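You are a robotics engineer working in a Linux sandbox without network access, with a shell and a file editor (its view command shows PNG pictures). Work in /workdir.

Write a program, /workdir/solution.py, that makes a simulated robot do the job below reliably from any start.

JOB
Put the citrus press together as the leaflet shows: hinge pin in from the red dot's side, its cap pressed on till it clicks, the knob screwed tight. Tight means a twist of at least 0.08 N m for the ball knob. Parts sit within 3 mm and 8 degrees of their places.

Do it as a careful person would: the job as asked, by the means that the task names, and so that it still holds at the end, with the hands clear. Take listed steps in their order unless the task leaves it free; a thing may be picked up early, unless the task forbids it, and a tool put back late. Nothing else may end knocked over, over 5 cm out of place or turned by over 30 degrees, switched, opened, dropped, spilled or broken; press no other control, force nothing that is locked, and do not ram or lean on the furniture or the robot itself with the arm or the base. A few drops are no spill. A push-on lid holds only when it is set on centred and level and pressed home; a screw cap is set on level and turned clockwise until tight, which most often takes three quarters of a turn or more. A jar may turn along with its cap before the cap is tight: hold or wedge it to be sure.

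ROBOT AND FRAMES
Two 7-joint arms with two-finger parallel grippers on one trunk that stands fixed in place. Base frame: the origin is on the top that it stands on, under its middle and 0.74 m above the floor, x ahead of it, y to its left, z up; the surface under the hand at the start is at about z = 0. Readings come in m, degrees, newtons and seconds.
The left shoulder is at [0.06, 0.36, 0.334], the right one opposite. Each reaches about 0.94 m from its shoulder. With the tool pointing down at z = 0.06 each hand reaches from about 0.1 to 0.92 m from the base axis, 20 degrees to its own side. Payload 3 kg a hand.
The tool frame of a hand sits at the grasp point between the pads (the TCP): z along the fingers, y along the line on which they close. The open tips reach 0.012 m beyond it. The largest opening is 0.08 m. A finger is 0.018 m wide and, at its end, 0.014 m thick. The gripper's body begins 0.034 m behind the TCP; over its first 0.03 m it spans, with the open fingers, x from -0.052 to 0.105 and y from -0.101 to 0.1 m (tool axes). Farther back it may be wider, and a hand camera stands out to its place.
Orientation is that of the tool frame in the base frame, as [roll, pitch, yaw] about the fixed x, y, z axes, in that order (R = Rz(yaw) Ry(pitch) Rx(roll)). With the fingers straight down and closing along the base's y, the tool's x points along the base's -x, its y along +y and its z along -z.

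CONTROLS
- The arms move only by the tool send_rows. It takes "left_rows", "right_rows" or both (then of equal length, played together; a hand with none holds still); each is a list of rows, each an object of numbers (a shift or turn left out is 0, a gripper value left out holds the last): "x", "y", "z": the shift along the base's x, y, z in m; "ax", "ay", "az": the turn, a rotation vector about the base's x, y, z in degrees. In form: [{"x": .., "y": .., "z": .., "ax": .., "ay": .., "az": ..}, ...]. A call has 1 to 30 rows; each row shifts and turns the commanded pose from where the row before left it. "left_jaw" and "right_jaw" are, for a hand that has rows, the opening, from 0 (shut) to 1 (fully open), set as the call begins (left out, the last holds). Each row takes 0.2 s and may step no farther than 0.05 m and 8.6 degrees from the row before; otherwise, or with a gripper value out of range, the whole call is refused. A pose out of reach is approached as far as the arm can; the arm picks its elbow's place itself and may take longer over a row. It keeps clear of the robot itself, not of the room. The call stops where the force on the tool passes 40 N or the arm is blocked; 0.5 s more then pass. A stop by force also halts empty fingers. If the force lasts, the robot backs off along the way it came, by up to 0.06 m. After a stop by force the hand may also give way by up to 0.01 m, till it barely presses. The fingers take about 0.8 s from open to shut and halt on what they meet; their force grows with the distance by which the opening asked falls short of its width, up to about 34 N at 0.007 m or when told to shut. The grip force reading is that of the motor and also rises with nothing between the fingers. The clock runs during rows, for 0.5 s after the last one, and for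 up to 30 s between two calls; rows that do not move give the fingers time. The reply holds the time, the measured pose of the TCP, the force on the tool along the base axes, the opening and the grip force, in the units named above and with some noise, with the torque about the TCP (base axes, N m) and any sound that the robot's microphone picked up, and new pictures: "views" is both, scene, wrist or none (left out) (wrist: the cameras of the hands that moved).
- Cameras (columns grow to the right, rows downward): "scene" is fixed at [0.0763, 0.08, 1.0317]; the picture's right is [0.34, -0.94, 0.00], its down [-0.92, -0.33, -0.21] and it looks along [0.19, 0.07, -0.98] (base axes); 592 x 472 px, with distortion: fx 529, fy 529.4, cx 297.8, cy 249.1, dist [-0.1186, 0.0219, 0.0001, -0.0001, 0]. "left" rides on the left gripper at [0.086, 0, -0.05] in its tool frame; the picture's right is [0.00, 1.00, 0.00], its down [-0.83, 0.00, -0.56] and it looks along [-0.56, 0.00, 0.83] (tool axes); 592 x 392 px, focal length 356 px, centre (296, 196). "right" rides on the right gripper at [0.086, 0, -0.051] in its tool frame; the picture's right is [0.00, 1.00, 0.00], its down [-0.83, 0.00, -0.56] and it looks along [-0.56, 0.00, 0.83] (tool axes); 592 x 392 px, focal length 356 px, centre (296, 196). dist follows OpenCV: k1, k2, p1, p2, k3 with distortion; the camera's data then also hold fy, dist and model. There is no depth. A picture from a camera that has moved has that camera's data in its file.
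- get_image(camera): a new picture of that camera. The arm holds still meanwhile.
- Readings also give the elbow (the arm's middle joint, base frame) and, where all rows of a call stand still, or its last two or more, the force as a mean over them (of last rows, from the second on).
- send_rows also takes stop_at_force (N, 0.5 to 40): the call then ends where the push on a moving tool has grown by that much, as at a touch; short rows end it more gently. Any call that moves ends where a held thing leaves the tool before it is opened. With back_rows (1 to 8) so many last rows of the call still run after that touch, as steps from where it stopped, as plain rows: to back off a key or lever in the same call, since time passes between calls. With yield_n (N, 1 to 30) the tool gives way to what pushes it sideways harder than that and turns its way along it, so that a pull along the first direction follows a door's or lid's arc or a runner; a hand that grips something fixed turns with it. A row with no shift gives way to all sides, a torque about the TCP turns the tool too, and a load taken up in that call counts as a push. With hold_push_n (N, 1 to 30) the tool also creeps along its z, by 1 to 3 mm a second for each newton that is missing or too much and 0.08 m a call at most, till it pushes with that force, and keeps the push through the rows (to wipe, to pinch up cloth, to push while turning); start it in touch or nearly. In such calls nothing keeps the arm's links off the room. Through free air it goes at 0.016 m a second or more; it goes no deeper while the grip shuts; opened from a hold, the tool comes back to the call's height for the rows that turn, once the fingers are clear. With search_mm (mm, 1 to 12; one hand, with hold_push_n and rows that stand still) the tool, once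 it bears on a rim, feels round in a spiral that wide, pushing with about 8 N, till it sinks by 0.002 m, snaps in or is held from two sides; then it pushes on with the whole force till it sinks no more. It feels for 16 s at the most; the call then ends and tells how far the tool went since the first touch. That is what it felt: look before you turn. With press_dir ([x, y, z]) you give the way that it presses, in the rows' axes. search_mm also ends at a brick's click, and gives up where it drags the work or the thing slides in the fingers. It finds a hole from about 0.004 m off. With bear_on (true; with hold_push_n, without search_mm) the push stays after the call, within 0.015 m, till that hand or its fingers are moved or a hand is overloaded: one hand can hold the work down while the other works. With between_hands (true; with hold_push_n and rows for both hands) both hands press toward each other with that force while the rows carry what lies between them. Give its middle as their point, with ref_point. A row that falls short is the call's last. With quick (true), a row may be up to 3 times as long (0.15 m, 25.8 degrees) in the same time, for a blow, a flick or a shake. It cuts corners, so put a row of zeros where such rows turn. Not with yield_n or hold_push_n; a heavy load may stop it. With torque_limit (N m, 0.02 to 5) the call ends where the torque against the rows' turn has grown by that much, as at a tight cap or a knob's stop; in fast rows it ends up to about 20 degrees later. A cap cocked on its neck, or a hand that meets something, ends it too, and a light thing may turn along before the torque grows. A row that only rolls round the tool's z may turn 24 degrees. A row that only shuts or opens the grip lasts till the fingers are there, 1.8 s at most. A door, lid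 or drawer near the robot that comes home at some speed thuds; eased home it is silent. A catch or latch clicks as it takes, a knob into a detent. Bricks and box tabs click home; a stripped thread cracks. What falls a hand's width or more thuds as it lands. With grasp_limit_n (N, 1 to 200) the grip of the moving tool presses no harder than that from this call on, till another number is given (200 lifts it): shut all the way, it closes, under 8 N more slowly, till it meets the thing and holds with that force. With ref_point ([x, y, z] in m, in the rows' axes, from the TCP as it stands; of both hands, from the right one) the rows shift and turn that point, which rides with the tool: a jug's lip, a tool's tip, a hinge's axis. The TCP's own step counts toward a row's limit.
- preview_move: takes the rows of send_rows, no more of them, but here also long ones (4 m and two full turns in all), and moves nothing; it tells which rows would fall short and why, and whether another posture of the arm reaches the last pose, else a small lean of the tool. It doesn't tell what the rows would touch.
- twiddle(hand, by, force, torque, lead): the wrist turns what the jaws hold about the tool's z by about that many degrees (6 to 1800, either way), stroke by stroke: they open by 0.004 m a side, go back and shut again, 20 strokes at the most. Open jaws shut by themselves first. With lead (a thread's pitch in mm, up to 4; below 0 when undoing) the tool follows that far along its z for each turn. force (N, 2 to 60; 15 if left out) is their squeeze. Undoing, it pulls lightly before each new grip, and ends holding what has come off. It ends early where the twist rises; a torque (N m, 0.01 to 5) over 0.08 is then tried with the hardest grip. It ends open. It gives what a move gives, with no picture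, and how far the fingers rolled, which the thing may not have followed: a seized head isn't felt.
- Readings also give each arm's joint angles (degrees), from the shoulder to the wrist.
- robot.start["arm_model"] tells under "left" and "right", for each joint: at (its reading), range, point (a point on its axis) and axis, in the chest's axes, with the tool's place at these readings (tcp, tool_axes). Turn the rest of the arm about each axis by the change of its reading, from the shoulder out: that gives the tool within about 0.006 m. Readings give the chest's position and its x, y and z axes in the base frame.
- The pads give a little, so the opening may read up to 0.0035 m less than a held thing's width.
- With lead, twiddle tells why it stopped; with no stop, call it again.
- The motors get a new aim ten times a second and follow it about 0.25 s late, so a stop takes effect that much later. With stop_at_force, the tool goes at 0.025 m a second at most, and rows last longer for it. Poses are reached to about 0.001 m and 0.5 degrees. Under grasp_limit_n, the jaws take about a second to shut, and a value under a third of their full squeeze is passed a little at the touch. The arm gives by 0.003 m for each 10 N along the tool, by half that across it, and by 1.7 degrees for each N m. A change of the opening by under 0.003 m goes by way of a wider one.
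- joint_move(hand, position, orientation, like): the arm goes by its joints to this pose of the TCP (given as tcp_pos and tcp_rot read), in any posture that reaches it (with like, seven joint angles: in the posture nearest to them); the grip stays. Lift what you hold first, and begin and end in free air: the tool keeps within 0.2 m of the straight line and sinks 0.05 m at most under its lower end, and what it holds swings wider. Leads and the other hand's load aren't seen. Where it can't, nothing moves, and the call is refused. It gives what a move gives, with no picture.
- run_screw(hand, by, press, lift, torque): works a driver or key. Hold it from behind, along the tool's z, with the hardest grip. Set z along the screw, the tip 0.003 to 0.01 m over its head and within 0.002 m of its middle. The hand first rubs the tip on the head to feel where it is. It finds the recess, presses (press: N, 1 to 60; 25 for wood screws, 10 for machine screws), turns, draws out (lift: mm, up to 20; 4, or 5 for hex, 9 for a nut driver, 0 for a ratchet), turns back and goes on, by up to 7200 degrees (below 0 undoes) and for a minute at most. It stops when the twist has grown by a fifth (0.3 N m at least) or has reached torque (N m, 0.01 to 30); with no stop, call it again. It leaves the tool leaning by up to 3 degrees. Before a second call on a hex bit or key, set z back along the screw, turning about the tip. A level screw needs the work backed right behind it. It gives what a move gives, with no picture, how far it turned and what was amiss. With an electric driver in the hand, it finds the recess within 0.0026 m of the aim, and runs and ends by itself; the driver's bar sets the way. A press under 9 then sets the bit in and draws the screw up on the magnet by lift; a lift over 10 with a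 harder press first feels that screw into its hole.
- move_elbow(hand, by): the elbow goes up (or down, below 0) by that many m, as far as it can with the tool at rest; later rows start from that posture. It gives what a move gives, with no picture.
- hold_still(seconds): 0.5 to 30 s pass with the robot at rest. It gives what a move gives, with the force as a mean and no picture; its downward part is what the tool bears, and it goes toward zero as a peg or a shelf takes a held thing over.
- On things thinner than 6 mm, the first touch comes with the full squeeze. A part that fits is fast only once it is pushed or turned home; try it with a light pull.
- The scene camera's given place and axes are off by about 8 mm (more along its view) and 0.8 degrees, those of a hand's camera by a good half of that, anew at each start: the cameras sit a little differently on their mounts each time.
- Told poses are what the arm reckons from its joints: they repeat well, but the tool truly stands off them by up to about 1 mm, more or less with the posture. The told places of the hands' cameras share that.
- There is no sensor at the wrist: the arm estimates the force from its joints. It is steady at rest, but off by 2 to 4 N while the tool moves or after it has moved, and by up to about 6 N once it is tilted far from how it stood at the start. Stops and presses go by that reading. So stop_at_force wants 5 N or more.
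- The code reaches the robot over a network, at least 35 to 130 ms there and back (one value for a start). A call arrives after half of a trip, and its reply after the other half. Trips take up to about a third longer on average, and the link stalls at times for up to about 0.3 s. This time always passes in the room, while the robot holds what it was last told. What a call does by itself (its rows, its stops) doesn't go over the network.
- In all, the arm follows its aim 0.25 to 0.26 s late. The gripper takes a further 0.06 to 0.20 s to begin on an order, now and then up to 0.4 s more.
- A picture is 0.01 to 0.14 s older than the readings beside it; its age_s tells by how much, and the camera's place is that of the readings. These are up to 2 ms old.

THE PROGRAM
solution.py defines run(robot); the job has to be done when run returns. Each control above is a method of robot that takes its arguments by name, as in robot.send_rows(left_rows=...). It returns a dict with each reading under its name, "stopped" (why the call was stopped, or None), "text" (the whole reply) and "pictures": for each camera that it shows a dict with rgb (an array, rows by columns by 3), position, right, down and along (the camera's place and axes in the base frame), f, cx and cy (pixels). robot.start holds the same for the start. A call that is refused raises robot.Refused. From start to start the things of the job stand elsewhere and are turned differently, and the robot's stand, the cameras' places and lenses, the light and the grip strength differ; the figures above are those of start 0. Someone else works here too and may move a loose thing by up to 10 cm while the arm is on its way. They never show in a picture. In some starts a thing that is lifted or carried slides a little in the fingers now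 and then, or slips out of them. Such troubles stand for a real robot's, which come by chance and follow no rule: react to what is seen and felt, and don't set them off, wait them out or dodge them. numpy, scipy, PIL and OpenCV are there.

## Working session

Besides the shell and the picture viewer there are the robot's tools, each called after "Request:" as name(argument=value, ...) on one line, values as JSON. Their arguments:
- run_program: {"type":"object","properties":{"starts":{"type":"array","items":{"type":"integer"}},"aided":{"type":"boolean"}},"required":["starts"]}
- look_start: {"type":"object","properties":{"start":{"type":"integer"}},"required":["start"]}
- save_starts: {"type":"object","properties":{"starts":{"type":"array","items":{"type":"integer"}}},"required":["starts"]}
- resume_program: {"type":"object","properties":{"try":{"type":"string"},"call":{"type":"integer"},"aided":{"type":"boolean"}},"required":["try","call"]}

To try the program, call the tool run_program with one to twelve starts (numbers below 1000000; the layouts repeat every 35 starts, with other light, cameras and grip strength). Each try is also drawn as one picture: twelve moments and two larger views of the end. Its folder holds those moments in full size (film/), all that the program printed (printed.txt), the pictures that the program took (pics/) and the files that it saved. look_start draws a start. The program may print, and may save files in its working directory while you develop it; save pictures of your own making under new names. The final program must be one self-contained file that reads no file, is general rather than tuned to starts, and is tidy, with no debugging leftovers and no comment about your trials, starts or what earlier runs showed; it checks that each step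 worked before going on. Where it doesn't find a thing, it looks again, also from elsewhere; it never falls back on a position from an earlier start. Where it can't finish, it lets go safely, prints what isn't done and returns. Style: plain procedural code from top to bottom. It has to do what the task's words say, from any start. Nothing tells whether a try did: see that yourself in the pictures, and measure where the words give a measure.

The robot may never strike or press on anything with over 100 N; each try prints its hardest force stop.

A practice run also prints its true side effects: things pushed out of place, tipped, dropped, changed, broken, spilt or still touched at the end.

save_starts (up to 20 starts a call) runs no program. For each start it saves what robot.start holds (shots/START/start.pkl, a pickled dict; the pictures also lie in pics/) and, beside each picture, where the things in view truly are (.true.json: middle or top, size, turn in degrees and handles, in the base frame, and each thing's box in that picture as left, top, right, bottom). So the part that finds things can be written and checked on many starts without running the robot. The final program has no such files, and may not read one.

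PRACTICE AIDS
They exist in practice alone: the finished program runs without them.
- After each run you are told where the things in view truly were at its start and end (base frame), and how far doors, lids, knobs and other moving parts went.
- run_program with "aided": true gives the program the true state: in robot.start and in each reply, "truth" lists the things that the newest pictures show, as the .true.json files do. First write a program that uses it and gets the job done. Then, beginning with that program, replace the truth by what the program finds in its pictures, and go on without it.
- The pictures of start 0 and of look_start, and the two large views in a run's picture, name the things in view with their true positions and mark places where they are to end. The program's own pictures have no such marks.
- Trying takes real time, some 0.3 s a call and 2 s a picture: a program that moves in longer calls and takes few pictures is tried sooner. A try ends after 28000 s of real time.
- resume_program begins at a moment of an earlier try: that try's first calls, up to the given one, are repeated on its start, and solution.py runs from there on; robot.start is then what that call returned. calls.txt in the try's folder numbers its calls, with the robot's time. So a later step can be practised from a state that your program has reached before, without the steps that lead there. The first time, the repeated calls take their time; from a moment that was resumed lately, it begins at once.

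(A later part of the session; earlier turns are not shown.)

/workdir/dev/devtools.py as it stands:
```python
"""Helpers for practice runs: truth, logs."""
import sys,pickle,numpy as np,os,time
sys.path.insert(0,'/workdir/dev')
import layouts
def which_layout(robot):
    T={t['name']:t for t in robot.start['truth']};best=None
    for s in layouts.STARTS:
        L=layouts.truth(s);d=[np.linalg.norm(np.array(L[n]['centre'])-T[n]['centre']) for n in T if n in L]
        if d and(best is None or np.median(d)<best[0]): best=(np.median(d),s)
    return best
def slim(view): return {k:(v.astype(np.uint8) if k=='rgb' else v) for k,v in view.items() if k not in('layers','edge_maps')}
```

```bash
cd /workdir/dev; cat src/e_grasps*; cat w_common.py
```

```text
# ---------------------------------------------------------------- how each part is taken and put

CAMERA = pose((86, 0, -50.3), np.column_stack([(0, 1, 0), (-0.827, 0, -0.562), (-0.562, 0, 0.827)]))
CAMERA[:3, :3] = Rotation.from_matrix(CAMERA[:3, :3]).as_matrix()
ROUND = ("cup", "reamer", "knob")
AXIS = {"cup": 2, "reamer": 2, "knob": 2, "pin": 0, "cap": 0}
MIDDLE = {"stand": (0, 0, 70), "cup": (0, 0, 35), "funnel": (10, 0, 22), "reamer": (0, 0, 10), "lever": (0, 0, 45),
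          "pin": (0, 0, 0), "cap": (0, 0, 0), "knob": (0, 0, 15)}
# The width that the fingers take hold of, and their opening before and after.
WIDTH = {"cup": 55, "funnel": 14, "reamer": 39, "lever": 15.6, "pin": 16, "cap": 15.6, "knob": 27}
OPENING = {"cup": 74, "funnel": 34, "reamer": 58, "lever": 36, "pin": 30, "cap": 30, "knob": 46}
# The way by which a part leaves its place, in the stand's frame, and how far it goes till it is free.
WAY_OUT = {"cup": (0, 0, 6), "funnel": (0, 0, 19), "reamer": (0, 0, 13), "lever": (0, 0, 17.5),
           "pin": (42, 0, 0), "cap": (-9, 0, 0), "knob": (0, 0, 13)}
# The knob is let go on its thread, the reamer just inside the funnel's rim, where the fingers still have room.
LET_GO = {"knob": 7, "reamer": 7.5}
# How each part is set down on the table, and by how much it may be turned about its y axis after a fall.
LYING = dict(dict.fromkeys(MIDDLE, shift()), pin=shift(z=6) @ spin(y=-6.9), cap=shift(z=7.9))
TUMBLED = {"cup": (88, 180), "funnel": (180,), "reamer": (133,), "lever": (126, -126), "pin": (90,), "cap": (90, -90),
           "knob": (75, 105, 135, 180)}
# Holds for a part in any pose: middle, line on which the fingers close (none: any across its axis), width.
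HOLDS = {"cup": [((0, 0, 36), None, 54)],
         "funnel": [((54, 0, 26.5), (0, 1, 0), 14), ((0, 0, 25), None, 76)],
         "reamer": [((0, 0, 11), None, 39), ((0, 0, 1.4), None, 69)],
         "lever": [*[((0, y, 47), (1, 0, 0), 15.6) for y in (-8, -30, -55, 48, 70)], ((0, DOME_Y, 7), (0, 1, 0), 58)],
         "pin": [((21, 0, 0), None, 16), ((-2, 0, 0), None, 6), ((0, 0, 0), (1, 0, 0), 54)],
         "cap": [((0, 0, 0), None, 15.6), ((0, 0, 0), (1, 0, 0), 14)],
         "knob": [((0, 0, 15.9), None, 27)]}
# Holds on the stand's column: x, z, heading, tilt, opening, cost.
COLUMN_HOLDS = [(0, 137, 90, 0, 60, 0), (0, 137, 270, 0, 60, 0), (0, 134, 0, 0, 60, 1), (0, 134, 180, 0, 60, 1),
                (0, 110, 270, 60, 60, 2), (0, 105, 270, 45, 60, 2), (14, 131, 180, 60, 35, 0),
                (14, 131, 180, 75, 35, 1), (-14, 131, 0, 60, 35, 0), (-14, 131, 0, 75, 35, 1)]
# The cost under which a way is as good as any.
EASY = 6


def bottom(name, T):
    return apply(T, MESH[name]["points"])[:, 2].min()


def lean(name, T):
    """By how many degrees a part is turned out of the way in which it is set down."""
    return abs(np.ptp(np.degrees(np.arccos(np.clip([P[2, AXIS.get(name, 2)] for P in (T, LYING[name])], -1, 1)))))


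def on_rest(name):
    return name in ("pin", "cap") and name not in job["mounted"] + list(job["fallen"]) and job["at"][name][2, 3] > 15


def on_stand(name):
    return name in job["mounted"] or name in job["at"] and name != job["held"] and bottom(name, job["at"][name]) > 45


def lies_well(name):
    T = job["at"][name]
    return on_rest(name) or lean(name, T) < 7 and (bottom(name, T) < 2.5 or on_stand(name))


def lose(name, T):
    """Notes that a part is somewhere near a pose, and may lie any way round."""
    job["at"].pop(name, None)
    job["fallen"][name] = T[:2, 3]


def sag(tilt):
    """How much deeper the round corner of a tilted finger reaches than the tip of an upright one."""
    return 8.5 * np.cos(np.radians(tilt)) + 5.5 * np.sin(np.radians(abs(tilt))) - 8.5


def grasps(name, to_mount=True):
    """Tool poses in the part's frame, with what each is worth less than the best."""
    if name == "cup" and to_mount:
        return [(tool((-9, 0, 34), 0, 60), 0), (tool((-8, 0, 36), 0, 66), 0.3)]
    if name == "knob" and to_mount:
        return [(tool((0, 0, 18)), 0)]
    if name == "cap" and not to_mount and on_rest(name):
        return [(spin(x=roll) @ tool((0, 0, 8.8 + 0.085 * tilt + 0.16 * abs(roll)), heading, tilt),
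                 abs(roll) / 6 + tilt / 15) for roll in (0, -7, 7, -14, 14) for tilt in (0, 25) for heading in (0, 180)]
    found = []
    for tilt in (0, 15, 30, 45) if name in ROUND and to_mount else (0, 15, 30, 45, -15, -30):
        reach = 9 + 0.115 * abs(tilt)
        where = {"cup": (0, 0, 52), "funnel": (42 + reach, 0, 29), "reamer": (0, 0, 17.5), "lever": (0, 48, 48.5),
                 "pin": (16 + reach, 0, 6), "cap": (5 - reach, 0, 6), "knob": (0, 0, 18)}[name]
        heading = {"funnel": 180, "lever": 90, "pin": 180}.get(name, 0)
        cost = abs(tilt - 15 * (name in ("lever", "pin"))) / (15 if name == "cap" else 40) + (tilt < 0)
        found.append((raised(tool(where, heading, tilt), sag(tilt)), cost))
        if name not in ROUND and not to_mount:
            found.append((raised(tool(where, heading + 180, -tilt), sag(tilt)), cost + 0.5))
    if name == "cup":
        found += grasps(name)
    return [(G, cost) for G, cost in found if clearance((G @ CAMERA)[None, :3, 3], HULL[name])[0] > 37
            and clearance(apply(G, GRIPPER), HULL[name]).min() > 4]


def raised(T, by):
    return shift(z=by) @ T


def looking_at(T, point, distance, lowest):
    """A tool pose turned like T whose camera has the point in the middle, with the whole hand above `lowest`."""
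    T, camera = pose(axes=T[:3, :3]), pose(axes=T[:3, :3]) @ CAMERA
    T[:3, 3] = point - camera[:3, 3] - distance * camera[:3, 2]
    return raised(T, max(0, lowest - apply(T, hand_points(0))[:, 2].min()))


def ways_to_take(name, T, grasp):
    """Paths to a part that stands on the table: a look, a pose over it and the grasp."""
    turns, options = [(np.eye(4), 0)], []
    if name in ROUND:
        turns = [(spin(z=turn), 0) for turn in range(0, 360, 15)]
    elif name == "pin" and on_rest(name):
        turns += [(spin(x=roll), 0.5) for roll in (-14, 14)]
    for turn, cost in turns:
        G = T @ turn @ grasp
        look = looking_at(G, apply(T, MIDDLE[name]), 210 if name == "lever" else 160, 80)
        options.append(dict(cost=cost, turn=turn, path=[look, raised(G, 55), G]))
    return options


def way_to_set_down(name, goal, grasp, cost=0):
    G = goal @ grasp
    return dict(cost=cost, goal=goal, path=[raised(G, 110), raised(G, 55), G],
                load=apply(inv(grasp), cloud(HULL[name])))


def ways_to_set_down(name, spots, grasp):
    turns = range(0, 360, 15) if name in ROUND else [0]
    return [way_to_set_down(name, spot @ spin(z=turn), grasp) for spot in spots for turn in turns]


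def over_table(G, width):
    """By how much a tool pose has to be raised for the hand to clear the table."""
    return max(0, 0.3 - apply(G, finger_points(width))[:, 2].min(), 5 - apply(G, GRIPPER)[:, 2].min())


def lays(name, grasp):
    """Poses in which a part that is held askew can be let go over the origin. A small lean rights itself."""
    found = []
    for tilt in range(-45, 66, 5):
        T = tool((0, 0, 0), 0, tilt) @ inv(grasp)
        T = shift(*-apply(T, MIDDLE[name])[:2], -bottom(name, T)) @ T
        fall = over_table(T @ grasp, 40)
        if fall < 14:
            found.append((lean(name, T) / 5 + 12 * (lean(name, T) > 28) + fall / 4 + abs(tilt) / 60, raised(T, fall)))
    return sorted(found, key=lambda each: each[0])[:5]


def ways_to_mount(name, grasp):
    """Paths that bring a held part to its place. `way` and `goal` are the part's poses in the stand's frame."""
    S, options = job["at"]["stand"], []
    out = np.array(WAY_OUT[name], float)
    if name == "cup":
        turns = [(spin(z=90 + side), entry) for side in range(-90, 91, 10) for entry in (-20, 0, 20)
                 if abs(side + entry) <= 90]
    elif name in ROUND:
        turns = [(spin(z=turn), 0) for turn in range(0, 360, 15)]
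    elif name in ("pin", "cap"):
        turns = [(spin(x=roll), roll / 2) for roll in range(-90, 91, 15)]
    else:
        turns = [(np.eye(4), 0)]
    for turn, slant in turns:
        goal = PLACE[name] @ turn
        if name == "cup":
            back = (goal @ spin(z=slant))[:3, 0]
            lean = goal @ shift(-26.5) @ spin(y=-6) @ shift(26.5) @ inv(goal)
            way = [shift(*-70 * back + (0, 0, 75)) @ lean, shift(*-70 * back + out) @ lean, shift(*out) @ lean,
                   shift(z=1)]
        elif name in ("pin", "cap"):
            outside = out + np.sign(out) * 12
            way = [shift(*outside + 55 * turn[:3, 2]), shift(*outside), shift(*np.sign(out) * 3)]
        else:
            way = [shift(z=max(55, 185 - goal[2, 3])), shift(*out), shift(z=LET_GO.get(name, 0.7))]
        way = [step @ goal for step in way]
        path = [S @ step @ grasp for step in way]
        if name in ("pin", "cap", "knob"):
            path.insert(0, looking_at(path[-1], apply(S @ goal, (0, 0, -15)), 190, 100))
        else:
            path.insert(0, S @ shift(0, -75 * (name == "funnel"), 100 if name == "cup" else 20) @ way[0] @ grasp)
        screwing = [path[-1] @ spin(z=-angle) for angle in range(30, 360, 30) if name == "knob"]
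        options.append(dict(cost=abs(slant) / 50, goal=goal, way=way, path=path + screwing[:3], sweeps=screwing[3:],
                            load=apply(inv(grasp), cloud(HULL[name]))))
    return options


def ways_to_push(hand):
    """Paths by which shut fingers come to push on the head of the pin. Reaching across the other arm costs."""
    head, options = job["at"]["stand"] @ PLACE["pin"] @ shift(27), []
    for roll in range(-90, 91, 30):
        for heading, tilt in [(0, -20), (0, -45), (0, -70), (0, -87), (180, 45), (180, 70), (180, 87)]:
            G = head @ spin(x=roll) @ tool((0, 0, 0), heading, tilt)
            push = -head[:3, 0] @ G[:3, :3]
            G = G @ shift(*-4.3 * push - (4.4 * np.sign(round(push[0], 3)), 0, 7.9))
            path = [shift(*30 * head[:3, 0]) @ G @ shift(z=-55), shift(*14 * head[:3, 0]) @ G, G]
            across = SIDE[hand] * (head[1, 3] - apply(G, (0, 0, -WRIST_TO_TCP))[1])
            options.append(dict(cost=abs(roll) / 200 + max(0, across - 40) / 25, path=path))
    return options


def choose_pair(hand, puts, bound):
    """The cheapest way to put the cap on while the other hand pushes on the pin."""
    pushes, best = ways_to_push(OTHER[hand]), None
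    puts = filter(None, [choose(hand, [put], WIDTH["cap"], ["cap"], bound) for put in puts])
    for put in sorted(puts, key=lambda put: put["cost"]):
        push = choose(OTHER[hand], pushes, 0, ["cap", "pin"], bound - put["cost"], put["last_joints"])
        if push:
            bound = put["cost"] + push["cost"]
            best = dict(put, cost=bound)
    return best


def choose_put(hand, name, puts, mounts, bound=np.inf):
    if name == "cap" and mounts:
        return choose_pair(hand, puts, bound)
    return choose(hand, puts, WIDTH[name] + 8, [name] + ["funnel"] * (name == "reamer" and mounts), bound)


def plan_transfer(name, sources, spots=None):
    """The best hand and grasp to take a part at one of the sources and to mount it, or to set it on a spot."""
    best, bound = None, np.inf
    for grasp, cost in grasps(name, not spots):
        takes = [dict(way, source=T) for T in sources for way in ways_to_take(name, T, grasp)]
        puts = ways_to_set_down(name, spots, grasp) if spots else ways_to_mount(name, grasp)
        for hand in SIDE:
            take = choose(hand, takes, OPENING[name], [name], bound - cost)
            if not take:
                continue
            for put in puts:
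                put["before"] = take["last_joints"]
            put = choose_put(hand, name, puts, not spots, bound - cost - take["cost"])
            if put:
                bound = cost + take["cost"] + put["cost"]
                best = dict(name=name, hand=hand, grasp=grasp, width=WIDTH[name], opening=OPENING[name], take=take,
                            put=put, cost=bound, mounts=not spots)
    return best


def free_spots(name):
    """Lists of poses in which a part could be set down on bare table, the best places first."""
    grid = np.stack(np.meshgrid(np.arange(75, 500, 15), np.arange(-360, 740, 15), [10]), -1).reshape(-1, 3)
    inside = np.minimum(grid[:, 1] - job["table"][0], job["table"][1] - grid[:, 1])
    solids = obstacles([name])[1:] + arm_foot("left") + arm_foot("right")
    room = np.minimum(clearance(grid, solids, 130), inside - 20) - abs(cloud(HULL[name])[:, :2]).max()
    worth = np.where(room > 12, room - 0.15 * np.linalg.norm(grid - job["at"][name][:3, 3], axis=1), -999)
    while worth.max() > -999:
        spot = grid[worth.argmax()]
        worth[np.linalg.norm(grid - spot, axis=1) < 75] = -999
        yield [flat(*spot[:2], yaw) @ LYING[name] for yaw in range(0, 1 if name in ROUND else 360, 30)]


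def plan_detour(name):
    """A way to set a part down elsewhere, so that it can be mounted from there. The cost is that of the mounting."""
    best = None
    for tries, poses in enumerate(free_spots(name)):
        if tries > (2 if best else 9):
            break
        for _ in range(3):
            second = plan_transfer(name, poses)
            if not second or best and second["cost"] > best["cost"] - 0.5:
                break
            first = plan_transfer(name, [job["at"][name]], [second["take"]["source"]])
            if first:
                best = dict(first, cost=second["cost"])
                break
            poses = [T for T in poses if T is not second["take"]["source"]]
    return best


def least_cost(name, mounts, bound):
    """What it costs to take a part up or to mount it with any hand and grasp, as far as that lies under the bound."""
    for grasp, cost in grasps(name, mounts):
        ways = ways_to_mount(name, grasp) if mounts else ways_to_take(name, job["at"][name], grasp)
        for hand in SIDE:
            if mounts:
                way = choose_put(hand, name, ways, True, bound - cost)
            else:
                way = choose(hand, ways, OPENING[name], [name], bound - cost)
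            bound = cost + way["cost"] if way else bound
            if bound < EASY:
                return bound
    return bound


def difficulty(names, bound):
    worst = 0
    for name in names:
        for mounts in (False, True):
            worst = max(worst, least_cost(name, mounts, bound)) if worst < bound else bound
    return worst


def move_stand(T):
    """What is on the stand goes along with it."""
    step = upright(T) @ inv(upright(job["at"]["stand"]))
    job["at"].update({name: step @ job["at"][name] for name in job["at"] if on_stand(name)})


def stand_places():
    """Poses to which the stand has a free way over the table: roomy ones before both arms first."""
    S = job["at"]["stand"]
    body = np.vstack([apply(inv(S) @ job["at"][name], cloud(HULL[name], 18)) for name in job["mounted"]])
    solids = obstacles(job["mounted"])[1:] + arm_foot("left") + arm_foot("right")
    steps = np.array([(x, y, turn) for x in range(-150, 151, 30) for y in range(-210, 211, 30)
                      for turn in range(-90, 91, 30) if job["table"][0] + 110 < S[1, 3] + y < job["table"][1] - 110])
    goals = [shift(x, y) @ S @ spin(z=turn) for x, y, turn in steps]
    room = clearance(np.stack([apply(T, body) for T in goals]), solids, 50).min(1)
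    off_middle = np.linalg.norm(S[:2, 3] + steps[:, :2] - (340, 90), axis=1)
    worth = np.where(room > 14, room - 0.2 * off_middle - 0.08 * np.linalg.norm(steps, axis=1), -999)
    least = min(14, room_along([S], body, solids) - 2)
    while worth.max() > -999:
        i = worth.argmax()
        worth[i] = -999
        if room_along([between(S, goals[i], share / 8) for share in range(9)], body, solids) > least:
            worth[np.linalg.norm((steps - steps[i]) * (1, 1, 1.7), axis=1) < 65] = -999
            yield goals[i]


def way_to_slide(goal):
    """The best hand and grasp to take the stand by its column and to slide it to a pose."""
    S, options = job["at"]["stand"], []
    for x, z, heading, tilt, opening, cost in COLUMN_HOLDS:
        grasp = tool((x, HINGE_Y, z), heading, tilt)
        G = S @ grasp
        approach = [looking_at(G, apply(S, MIDDLE["stand"]), 230, 200), G @ shift(z=-55), G]
        slide = [between(S, goal, share / 4) @ grasp for share in range(1, 5)] + [goal @ grasp @ shift(z=-55)]
        cost += hand_cost(dict(path=approach), opening, [])
        cost += hand_cost(dict(path=slide), opening, job["mounted"]) if cost < np.inf else 0
        options.append(dict(cost=cost, hand_cost=0, path=approach + slide, grasp=grasp, goal=goal, opening=opening))
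    ways = filter(None, [choose(hand, options, 60, job["mounted"], 14) for hand in SIDE])
    return min(ways, key=lambda way: way["cost"], default=None)


def plan_slide(names):
    """A way to slide the stand to where the named parts are easier to mount, if it is hard where it stands."""
    S, best, bound = job["at"]["stand"], None, difficulty(names, 20) - 2.5
    ways = filter(None, map(way_to_slide, stand_places()))
    for _ in range(16):
        way = next(ways, None) if bound > EASY else None
        if not way:
            break
        move_stand(way["goal"])
        cost = difficulty(names, bound)
        move_stand(S)
        if cost < bound:
            best, bound = way, cost - 1
    return best


def plan_clearing(name):
    """A way to slide the stand away from a part that it hems in."""
    def distance(T):
        return np.linalg.norm((T - job["at"][name])[:2, 3])

    near = distance(job["at"]["stand"])
    for way in map(way_to_slide, [T for T in stand_places() if near < 300 and distance(T) > near + 50]):
        if way:
            return way
    raise Trouble("the hands find no room to take the %s" % name)


def closing_lines(name, T, line):
    """The level or nearly level lines on which the fingers can close on a part."""
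    if line:
        lines = [T[:3, :3] @ line, -T[:3, :3] @ line]
    else:
        axis = T[:3, AXIS.get(name, 2)]
        level_line = np.cross(axis + (1e-3, 0, 0), (0, 0, 1))
        about = np.array([0, 0, 1]) if name == "knob" else axis
        lines = [apply(spin(*turn * about), level_line / np.linalg.norm(level_line)) for turn in range(0, 360, 15)]
    return [each for each in lines if abs(each[2]) < 0.6]


def ways_to_rescue(name, middle, line, width):
    """Paths to take a part by a hold. Each costs the more, the less upright the part can then be set down."""
    T, options = job["at"][name], []
    middle, own, points = apply(T, middle), placed(T, HULL[name]), hand_points(width + 8)
    for x, y, z in closing_lines(name, T, line):
        frame = pose(middle) @ spin(z=np.degrees(np.arctan2(x, -y))) @ spin(x=-np.degrees(np.arcsin(z)))
        for tilt, depth in [(tilt, depth) for tilt in (-42, -30, 0, 15, 30, 45, 60, 70) for depth in (3, 8)]:
            G = frame @ tool((0, 0, 0), 0, tilt) @ shift(z=-depth)
            G = raised(G, over_table(G, width + 20))
            across, _, along = apply(inv(G), middle)
            if abs(across) < 6.5 and along < 11 and room_along([raised(G, 55), G], points, own) > 0:
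                laying = min([cost for cost, _ in lays(name, inv(T) @ G)], default=np.inf)
                cost = laying + 6 * abs(z) + along / 8 + abs(tilt) / 60 + job["chance"].uniform(0, 2 * job["misses"])
                options.append(dict(cost=cost, turn=np.eye(4), path=[raised(G, 55) @ shift(z=-20), raised(G, 55), G]))
    return options


def plan_rescue(name):
    """The best hand and grasp to pick up a part that has tumbled or is hemmed in."""
    best, bound = None, np.inf
    for middle, line, width in HOLDS[name]:
        options, opening = ways_to_rescue(name, middle, line, width), min(width + 16, 80)
        for hand in SIDE:
            take = choose(hand, options, opening, [name], bound)
            if take:
                bound = take["cost"]
                best = dict(name=name, hand=hand, grasp=inv(job["at"][name]) @ take["path"][2], width=width,
                            opening=opening, take=take, put=None, cost=bound, mounts=False)
    return best


def plan_next(name):
    """The next transfer on the way to mounting a part."""
    if job["misses"] > 2 or not lies_well(name):
        return plan_rescue(name)
    direct = None if name == "cap" and on_rest(name) else plan_transfer(name, [job["at"][name]])
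    if direct and (direct["cost"] < 10 or name in job["set down"]):
        return direct
    detour = plan_detour(name)
    if direct and (not detour or detour["cost"] > direct["cost"] - 3):
        return direct
    return detour or plan_rescue(name)


def plan_put(name, mounts):
    """A new way for a part that is in the fingers already: to its place if it can, or else to a free spot."""
    hand, grasp = job["holder"], inv(job["in_hand"])
    best = choose_put(hand, name, ways_to_mount(name, grasp), True) if mounts else None
    if best:
        return dict(name=name, hand=hand, put=best, mounts=True)
    for tries, spots in enumerate(free_spots(name)):
        if best and tries > 2:
            break
        ways = [way_to_set_down(name, flat(*spots[0][:2, 3], heading) @ T, grasp, cost + job["chance"].uniform(0, 2))
                for cost, T in lays(name, grasp) for heading in range(0, 360, 30)]
        best = choose(hand, ways, gap(hand) + 13, [name], best["cost"] - 1 if best else np.inf) or best
    if not best:
        raise Trouble("there is no place to put the %s" % name)
    return dict(name=name, hand=hand, put=dict(best, unsure=True), mounts=False)
import sys; sys.path.insert(0,'/workdir/dev')
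import devtools,offline,pickle,time,traceback
LOG=[];FITS=[]
def note(*a):
    LOG.append(' '.join(str(x) for x in a))
def r1(v,n=1): return np.round(np.array(v,float),n).tolist()
_call=call
def call(control,**a):
    hand=a.get('hand') or ('left' if 'left_rows' in a else 'right');both='left_rows' in a and 'right_rows' in a
    short={k:(v if 'rows' not in k else '%d rows sum %s'%(len(v),r1(np.array([list(r.values()) for r in v]).sum(0)*[1e3,1e3,1e3,1,1,1]))) for k,v in a.items() if k not in('hand','orientation','position')}
    if 'like' in short: short['like']=r1(short['like'],0)
    who='/'.join(f.name for f in traceback.extract_stack()[-5:-1] if f.name not in('send','run','<module>'))
    try: r=_call(control,**a)
    except Trouble as e:
        note('REFUSED',who,hand,short,'from',r1(reading(hand,'joint angles'),0));raise
    job['calls']=job.get('calls',0)+1
    extra=[l for l in r['text'].split('\n') if any(w in l.lower() for w in('sound','heard','click','thud','crack','stopp','short','felt','twid','roll','stroke'))]
    note('#%d %.0fs'%(job['calls'],r['t']),who,hand[0],short,'->',r1(tcp(hand)[:3,3]),'gap',r1(gap(hand)),'F',r1(reading(hand,'ft_force')),*(['J',r1(reading(hand,'joint angles'),0)] if control=='joint_move' or 'glide' in who else []),*(['R',r1(tcp('right')[:3,3]),r1(reading('right','ft_force'))] if both else []),r['stopped'] or '',*extra)
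    return r
_new_view=new_view
def new_view(hand,reply):
    v=_new_view(hand,reply);v['file']='v_%d.png'%job.get('calls',0);cv2.imwrite(v['file'],v['rgb'][:,:,::-1].astype(np.uint8));return v
def slim(v): return {k:x for k,x in v.items() if k not in('layers','edge_maps','colours','rgb')}
devtools.slim=slim
_fit=fit
def fit(views,names,spread,reach=4,state=None):
    widths=reach;r=_fit(views,names,spread,widths,state)
    note('   FIT%d'%len(FITS),traceback.extract_stack()[-2].name,{k:r1(v,2) for k,v in r[0].items() if not k.startswith('slack ') and abs(v).max()>.005},{k:round(float(v),2) for k,v in r[1].items()})
    FITS.append(([slim(v) for v in views],names,spread,widths,state,r));return r
def use_truth(robot):
    d,s=devtools.which_layout(robot);offline.setup(s)
    job['at']=dict(offline.job['at']);job['clutter']=offline.job['clutter'];job['table']=offline.job['table'];return s
def checkpoint(tag):
    pickle.dump({k:v for k,v in job.items() if k not in('robot','read')},open('cp_%s.pkl'%tag,'wb'));print('checkpoint',tag,'call',job.get('calls'))
def restore(robot,path):
    job.clear();job.update(pickle.load(open(path,'rb')),robot=robot,read=robot.start)
    for k,v in dict(shunned={h:[] for h in SIDE},holder=None,heard='',trail={h:[] for h in SIDE},checked=job['mounted'][1:],fast=['cap'],attempts=0,misses=0,blocks=0,screwer="right",fallen={},rounds=dict.fromkeys(PLACE,0),chance=np.random.default_rng(0)).items(): job.setdefault(k,v)
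    if 'sent' not in job: job['sent']={h:tcp(h) for h in SIDE}
def guarded(robot,body):
    t0=time.time()
    try: body(robot)
    except Exception as e:
        tb=traceback.extract_tb(e.__traceback__);print('FAILED',repr(e),' < '.join('%s:%d'%(f.name,f.lineno) for f in tb[::-1][:7]))
    open('log.txt','w').write('\n'.join(LOG)+'\n');pickle.dump(FITS,open('fits.pkl','wb'));print('real %.0f s, cpu %.0f s'%(time.time()-t0,time.process_time()))
```

```bash
cd /workdir/dev; cat src/j_steps.py src/z_run.py
```

```text
# ---------------------------------------------------------------- taking and putting

def holds(hand):
    return gap(hand) > 2.5


def miss(name, what):
    """A part that is missed twice in a row may lie otherwise than it seems from above."""
    job["misses"] += 1
    if job["misses"] > 1 or name in job["fallen"] or on_stand(name):
        lose(name, job["at"][name])
    raise Trouble(what % name)


def fetch(plan):
    name, hand, take = plan["name"], plan["hand"], plan["take"]
    set_out(hand, take)
    jaws(hand, plan["opening"])
    for _ in range(4):
        if locate(look(hand), name) < 0.35:
            miss(name, "the %s is not where it was")
        G = job["at"][name] @ take["turn"] @ plan["grasp"]
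        if apart(tcp(hand), raised(G, 55))[0] < 3:
            break
        move(hand, raised(G, 55))
    move(hand, raised(G, 25))
    if not feel(hand, G):
        miss(name, "the fingers met something over the %s")
    job["in_hand"] = inv(tcp(hand)) @ job["at"][name] @ take["turn"]
    job["in_hand"][1, 3] = inv(plan["grasp"])[1, 3]
    jaws(hand, 0)
    if abs(gap(hand) + 1 - plan["width"]) > 4:
        jaws(hand, plan["opening"])
        miss(name, "the fingers missed the %s")
    job.update(held=name, holder=hand, misses=0)
    job["fallen"].pop(name, None)
    move(hand, raised(G, 10), step=5)
    move(hand, raised(G, 55))
    job["trail"][hand] = []
    look_at_load(hand)


def look_at_load(hand):
    view = look(hand)
    if not holds(hand) or check_grip(view) < 0.25:
        raise Trouble("the %s does not sit in the fingers as it should" % job["held"])
    return view


def let_go(hand, T):
    """Opens the fingers with the part at a pose."""
    jaws(hand, gap(hand) + 13)
    job["at"][job["held"]] = T
    job.update(held=None, holder=None)


def set_down(hand, put):
    """Lowers the held part by feel, since it may reach lower than it seems."""
    name = job["held"]
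    check_grip(look(hand))
    G = put["goal"] @ inv(job["in_hand"])
    move(hand, raised(G, 55), raised(G, 30))
    feel(hand, G, step=3)
    if not holds(hand):
        raise Trouble("the %s left the fingers" % name)
    let_go(hand, put["goal"])
    job["set down"].append(name)
    if put.get("unsure"):
        lose(name, put["goal"])


def doubt_lever():
    """Till the pin is in, the lever lies loose and may have shifted."""
    if job["checked"][-1:] == ["lever"]:
        job["checked"].pop()


def slide_stand(way):
    hand, grasp = way["hand"], way["grasp"]
    set_out(hand, way)
    jaws(hand, way["opening"])
    if check_stand(look(hand))["stand"] < 0.35:
        raise Trouble("the stand is not where it was")
    S = job["at"]["stand"]
    move(hand, S @ grasp @ shift(z=-55), S @ grasp @ shift(z=-38))
    if not feel(hand, S @ grasp):
        raise Trouble("the fingers met something over the column")
    try:
        jaws(hand, 0)
        for share in (0.25, 0.5, 0.75, 1):
            if gap(hand) < 20:
                raise Trouble("the fingers lost the column")
            move(hand, between(S, way["goal"], share) @ grasp, step=8)
    finally:
        jaws(hand, way["opening"])
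        doubt_lever()
        move_stand(tcp(hand) @ inv(grasp))
        job["trail"][hand] = [tcp(hand) @ shift(z=-55)]


def aim(step):
    """The tool pose that brings the held part to a pose in the frame of its seat."""
    return seat(job["held"]) @ step @ inv(job["in_hand"])


def sight(hand, near=True):
    if check_stand(look_at_load(hand), near=near)["stand"] < 0.35 and not near:
        raise Trouble("the stand is not where it was")


def require_room(steps):
    """The way was planned for a stand and a grip that may have shifted since."""
    name = job["held"]
    solids = obstacles([name] + ["funnel"] * (name == "reamer") + ["pin"] * (name == "cap"))
    if room_along([aim(step) for step in steps], hand_points(WIDTH[name]), solids) <= 0:
        raise Trouble("the hand has no room to mount the %s" % name)


def require_at(goal, within):
    length, angle = apart(tcp(job["holder"]), aim(goal))
    if length > within or angle > 2 * within:
        raise Trouble("the %s stopped %.0f mm and %.0f degrees from its place" % (job["held"], length, angle))


def slide_in_cup(hand, way, goal):
    move(hand, aim(way[1]))
    sight(hand)
    require_room(way[1:])
    feel(hand, aim(way[2]))
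    require_at(way[2], 4)
    sight(hand)
    move(hand, aim(way[3]), step=2)
    require_at(goal, 3)


def line_up(hand, way):
    move(hand, aim(way[1]))
    for _ in range(3):
        sight(hand)
        if apart(tcp(hand), aim(way[1]))[0] < 1.2:
            break
        move(hand, aim(way[1]), step=2)
    require_room(way[1:])


def lower_in(hand, way, goal):
    line_up(hand, way)
    feel(hand, aim(way[2]), step=3)
    require_at(way[2], 3.3)
    if job["held"] == "knob":
        centred = job["at"]["stand"] @ way[2] @ inv(job["in_hand"])
        move(hand, pose((*centred[:2, 3], tcp(hand)[2, 3]), centred[:3, :3]), step=1)


def lower_lever(hand, way, goal):
    """Sways the eye into the narrow slot between the cheeks. If it caught on one, the lever has turned in the grip."""
    line_up(hand, way)
    sway = [(0, 0), (0.8, 1), (-0.8, 2), (0.8, 3.5), (-0.8, 5), (0, 6.5)]
    move(hand, *[aim(shift(x, 0, -down) @ way[1]) for x, down in sway], step=0.6)
    feel(hand, aim(way[2]), step=3)
    sight(hand)
    require_at(goal, 3.8)


def push_pin_in(hand, way, goal):
    """If the pin is blocked, the lever is checked again, and every second time it is put in anew."""
    move(hand, aim(shift(50) @ goal))
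    sight(hand)
    move(hand, aim(shift(45) @ goal), step=2)
    sight(hand)
    require_room(way[1:])
    start, at_rest = job["at"]["stand"], reading(hand, "ft_force")
    for out in (43, 37, 31, 25, 16, 8, 0.5):
        move(hand, aim(shift(out) @ goal), step=2)
        seen = check_stand(look(hand), near=True)["stand"]
        load = (reading(hand, "ft_force") - at_rest) @ start[:3, 0]
        if out > 1 and (load > 5.5 or seen < 0.18 or (inv(start) @ job["at"]["stand"])[0, 3] < -2.5):
            doubt_lever()
            job["blocks"] += 1
            if job["blocks"] % 2 == 0:
                job["mounted"].remove("lever")
            raise Trouble("the pin is blocked")
    require_at(goal, 3)


def press_together(hand, seat, touch):
    """One hand keeps the cap at the cheek while the other pushes the pin into it. Tells whether the pin went in."""
    other, axis, went_in = OTHER[hand], job["at"]["stand"][:3, 0], False
    at_rest = reading(hand, "ft_force")
    for _ in range(20):
        short, out = (seat - tcp(hand))[:3, 3] @ axis, (tcp(other) - touch)[:3, 3] @ axis
        load = (at_rest - reading(hand, "ft_force")) @ axis
        went_in |= out < 4.5 and load < 8
        if "snap" in job["heard"] or out < 2 and load > 14 or load > 22 or job["read"]["stopped"]:
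            break
        shift_both({hand: axis * np.clip(short + (0.6 if out < 1.5 else -0.4), -1, 1.3),
                    other: -axis * np.clip(out + 0.6, 0.3, 1.2)})
    shift_both({each: (tcp(each) - job["sent"][each])[:3, 3] @ axis * axis for each in SIDE})
    return went_in or "snap" in job["heard"]


def press_cap_on(hand, way, goal):
    other = OTHER[hand]
    move(hand, aim(shift(-16) @ goal))
    sight(hand)
    require_room(way[1:])
    push = choose(other, ways_to_push(other), 0, ["cap", "pin"], np.inf, reading(hand, "joint angles"))
    if not push:
        raise Trouble("the %s hand cannot get at the pin" % other)
    jaws(other, 0)
    swing(other, push["path"][0], push["joints"])
    move(other, push["path"][1])
    planned = job["at"]["stand"]
    move(hand, aim(shift(-12) @ goal), step=2)
    sight(hand)
    move(hand, aim(shift(-1) @ goal), step=2)
    touch = job["at"]["stand"] @ inv(planned) @ push["path"][2]
    move(other, shift(*8 * planned[:3, 0]) @ touch, step=3)
    job["heard"] = ""
    went_in = press_together(hand, aim(goal), touch)
    back_out(other)
    if not went_in:
        raise Trouble("the pin did not go into the cap")


def squeeze_cap_home():
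    """Shuts the fingers over the pin's head and the cap, which is home once the two span no more than they should."""
    options = []
    for heading, tilt in [(heading, tilt) for heading in (90, 270) for tilt in range(-30, 46, 15)]:
        G = job["at"]["stand"] @ tool((-1.3, HINGE_Y, HINGE_Z + 3), heading, tilt)
        options.append(dict(cost=abs(tilt) / 40, path=[looking_at(G, G[:3, 3], 150, 180), raised(G, 45), G]))
    ways = list(filter(None, [choose(hand, options, 76, []) for hand in SIDE]))
    if not ways:
        raise Trouble("no hand has room to squeeze the cap")
    way = min(ways, key=lambda way: way["cost"] + 2 * parked(way["hand"]))
    hand, grip = way["hand"], inv(job["at"]["stand"]) @ way["path"][2]
    set_out(hand, way)
    jaws(hand, 76)
    if check_stand(look(hand))["stand"] < 0.35:
        raise Trouble("the stand is not where it was")
    move(hand, raised(job["at"]["stand"] @ grip, 45), raised(job["at"]["stand"] @ grip, 20))
    feel(hand, job["at"]["stand"] @ grip)
    jaws(hand, 0)
    call("hold_still", seconds=1)
    span = gap(hand)
    jaws(hand, 76)
    back_out(hand)
    return 57 < span < 60


def screw_knob(hand):
    """Turns the knob on its stud till the twist has risen to twice what counts as tight."""
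    for _ in range(5):
        call("twiddle", hand=hand, by=1080, force=15, torque=0.16, lead=1.0)
        job["sent"][hand], job["trail"][hand] = tcp(hand), [raised(tcp(hand), 55)]
        stopped = job["read"]["stopped"] or ""
        if "torque" in stopped or "blocked" in stopped or not holds(hand):
            break
    job["screwer"] = hand
    return "torque" in stopped and holds(hand)


def screw_knob_again():
    """Comes back to a knob that sits loose on its stud, with the other hand if that has room."""
    grasp = grasps("knob")[0][0]
    ways = list(filter(None, [choose(hand, ways_to_mount("knob", grasp), OPENING["knob"], ["knob"]) for hand in SIDE]))
    if not ways:
        slide_stand(plan_slide(["knob"]) or plan_clearing("knob"))
        return False
    way = min(ways, key=lambda way: way["cost"] + 6 * (way["hand"] == job["screwer"]))
    hand = way["hand"]
    set_out(hand, way)
    jaws(hand, OPENING["knob"])
    if check_stand(look(hand))["stand"] < 0.35:
        raise Trouble("the stand is not where it was")
    G = pose(apply(job["at"]["knob"], grasp[:3, 3]), way["path"][3][:3, :3])
    move(hand, raised(G, 55), raised(G, 25))
    tight = feel(hand, G) and screw_knob(hand)
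    back_out(hand)
    return tight


def confirm(name, first_views=()):
    """Counts a part as done once it shows in its place and, if it is the cap or the knob, is fast."""
    if not inspect(name, first_views):
        raise Trouble("the %s is not in its place" % name)
    fasten = {"cap": squeeze_cap_home, "knob": screw_knob_again}.get(name)
    if fasten and name not in job["fast"]:
        if not fasten():
            raise Trouble("the %s is not fast" % name)
        job["fast"].append(name)
        return confirm(name)
    job["checked"].append(name)


def mount(hand, put):
    name, way, goal = job["held"], put["way"], put["goal"]
    job["attempts"] += 1
    sight(hand, near=False)
    require_room(way)
    move(hand, aim(way[0]))
    sight(hand, near=name in ("pin", "cap"))
    special = {"cup": slide_in_cup, "lever": lower_lever, "pin": push_pin_in, "cap": press_cap_on}
    special.get(name, lower_in)(hand, way, goal)
    let_go(hand, seat(name) @ PLACE[name])
    job["mounted"].append(name)
    if name == "knob" and screw_knob(hand):
        job["fast"].append(name)
    back_out(hand)
    if name == "cap" and "snap" in job["heard"] and "pop" not in job["heard"]:
        job["fast"].append(name)
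    confirm(name, [look(hand)])

# ---------------------------------------------------------------- the job

def regain_free_air():
    """Takes the hands back the way they came, and notes if the held part has fallen."""
    name, hand = job["held"], job["holder"]
    if name:
        jaws(hand, 0)
    if name and not holds(hand):
        job.update(held=None, holder=None)
        lose(name, tcp(hand))
    for hand in sorted(SIDE, key=lambda hand: hand == job["holder"]):
        back_out(hand)


def deliver(plan):
    set_out(plan["hand"], plan["put"])
    (mount if plan["mounts"] else set_down)(plan["hand"], plan["put"])


def recover(name):
    """Looks for a part that has gone out of sight: on the stand if it may be there, and then on the table."""
    survey()
    stand = job["at"]["stand"][:2, 3]
    if name in job["mounted"] or np.linalg.norm(job["fallen"].get(name, stand) - stand) < 140:
        try:
            return confirm(name)
        except Trouble:
            if name in job["at"]:
                raise
    job["fallen"].setdefault(name, stand)
    hunt(name)


def transfer(name):
    """Takes a part to its place, or first takes it or the stand to where that is easier."""
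    last = job["at"][name]
    survey([part for part in PLACE if not on_stand(part) and part not in job["fallen"]])
    if name not in job["at"]:
        lose(name, last)
        raise Trouble("the %s is not where it was" % name)
    job["rounds"][name] += 1
    later = list(PLACE)[list(PLACE).index(name) + 1:] if name in ("lever", "pin") else []
    names = [part for part in [name] + later if part in job["at"] and lies_well(part) and not on_stand(part)]
    slide = job["rounds"][name] <= 4 and name in names and plan_slide(names)
    plan = None if slide else plan_next(name)
    if not plan:
        return slide_stand(slide or plan_clearing(name))
    job.update(mounts=plan["mounts"], attempts=0)
    fetch(plan)
    if plan["put"]:
        deliver(plan)


def advance(last):
    """Goes on with the first part that is not done, and tells whether all are done up to the last one."""
    name = next(part for part in PLACE if part not in job["checked"])
    if job["held"]:
        deliver(plan_put(job["held"], job["held"] == name and job["mounts"] and job["attempts"] < 2))
    elif name in job["mounted"] or name not in job["at"]:
        recover(name)
    else:
        transfer(name)
    return last in job["checked"]


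def persist(step, *arguments):
    """Repeats a step till it tells that it is done, within limits of rounds and of time."""
    deadline = job["read"]["t"] + 1500
    for _ in range(36):
        try:
            regain_free_air()
            if step(*arguments):
                return
        except Trouble as trouble:
            print("Trying again, since %s." % trouble)
        if job["read"]["t"] > deadline:
            break
    raise Trouble("a step failed too often")


def withdraw():
    if job["held"]:
        deliver(plan_put(job["held"], False))
        return False
    for hand in SIDE:
        park(hand)
    return True


def run(robot):
    job.clear()
    job.update({"set down": []}, robot=robot, read=robot.start, heard="", at={}, boards=[], clutter=[], held=None,
               holder=None, mounted=["stand"], checked=[], fast=[], fallen={}, misses=0, blocks=0, screwer=None)
    job["eye"] = {hand: inv(CAMERA) for hand in SIDE}
    job["sent"] = {hand: tcp(hand) for hand in SIDE}
    job["rounds"], job["chance"] = dict.fromkeys(PLACE, 0), np.random.default_rng(0)
    job["shunned"] = {hand: [] for hand in SIDE}
    job["trail"] = {hand: [raised(tcp(hand), max(0, 360 - tcp(hand)[2, 3]))] for hand in SIDE}
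    for steps in ([(explore,)] + [(advance, name) for name in PLACE], [(withdraw,)]):
        try:
            for step in steps:
                persist(*step)
        except Trouble as trouble:
            print("Giving up, since %s." % trouble)
    undone = ["mounting the " + name for name in PLACE if name not in job["checked"]]
    print("Not done: %s." % ", ".join(undone) if undone else "The citrus press is put together.")
```

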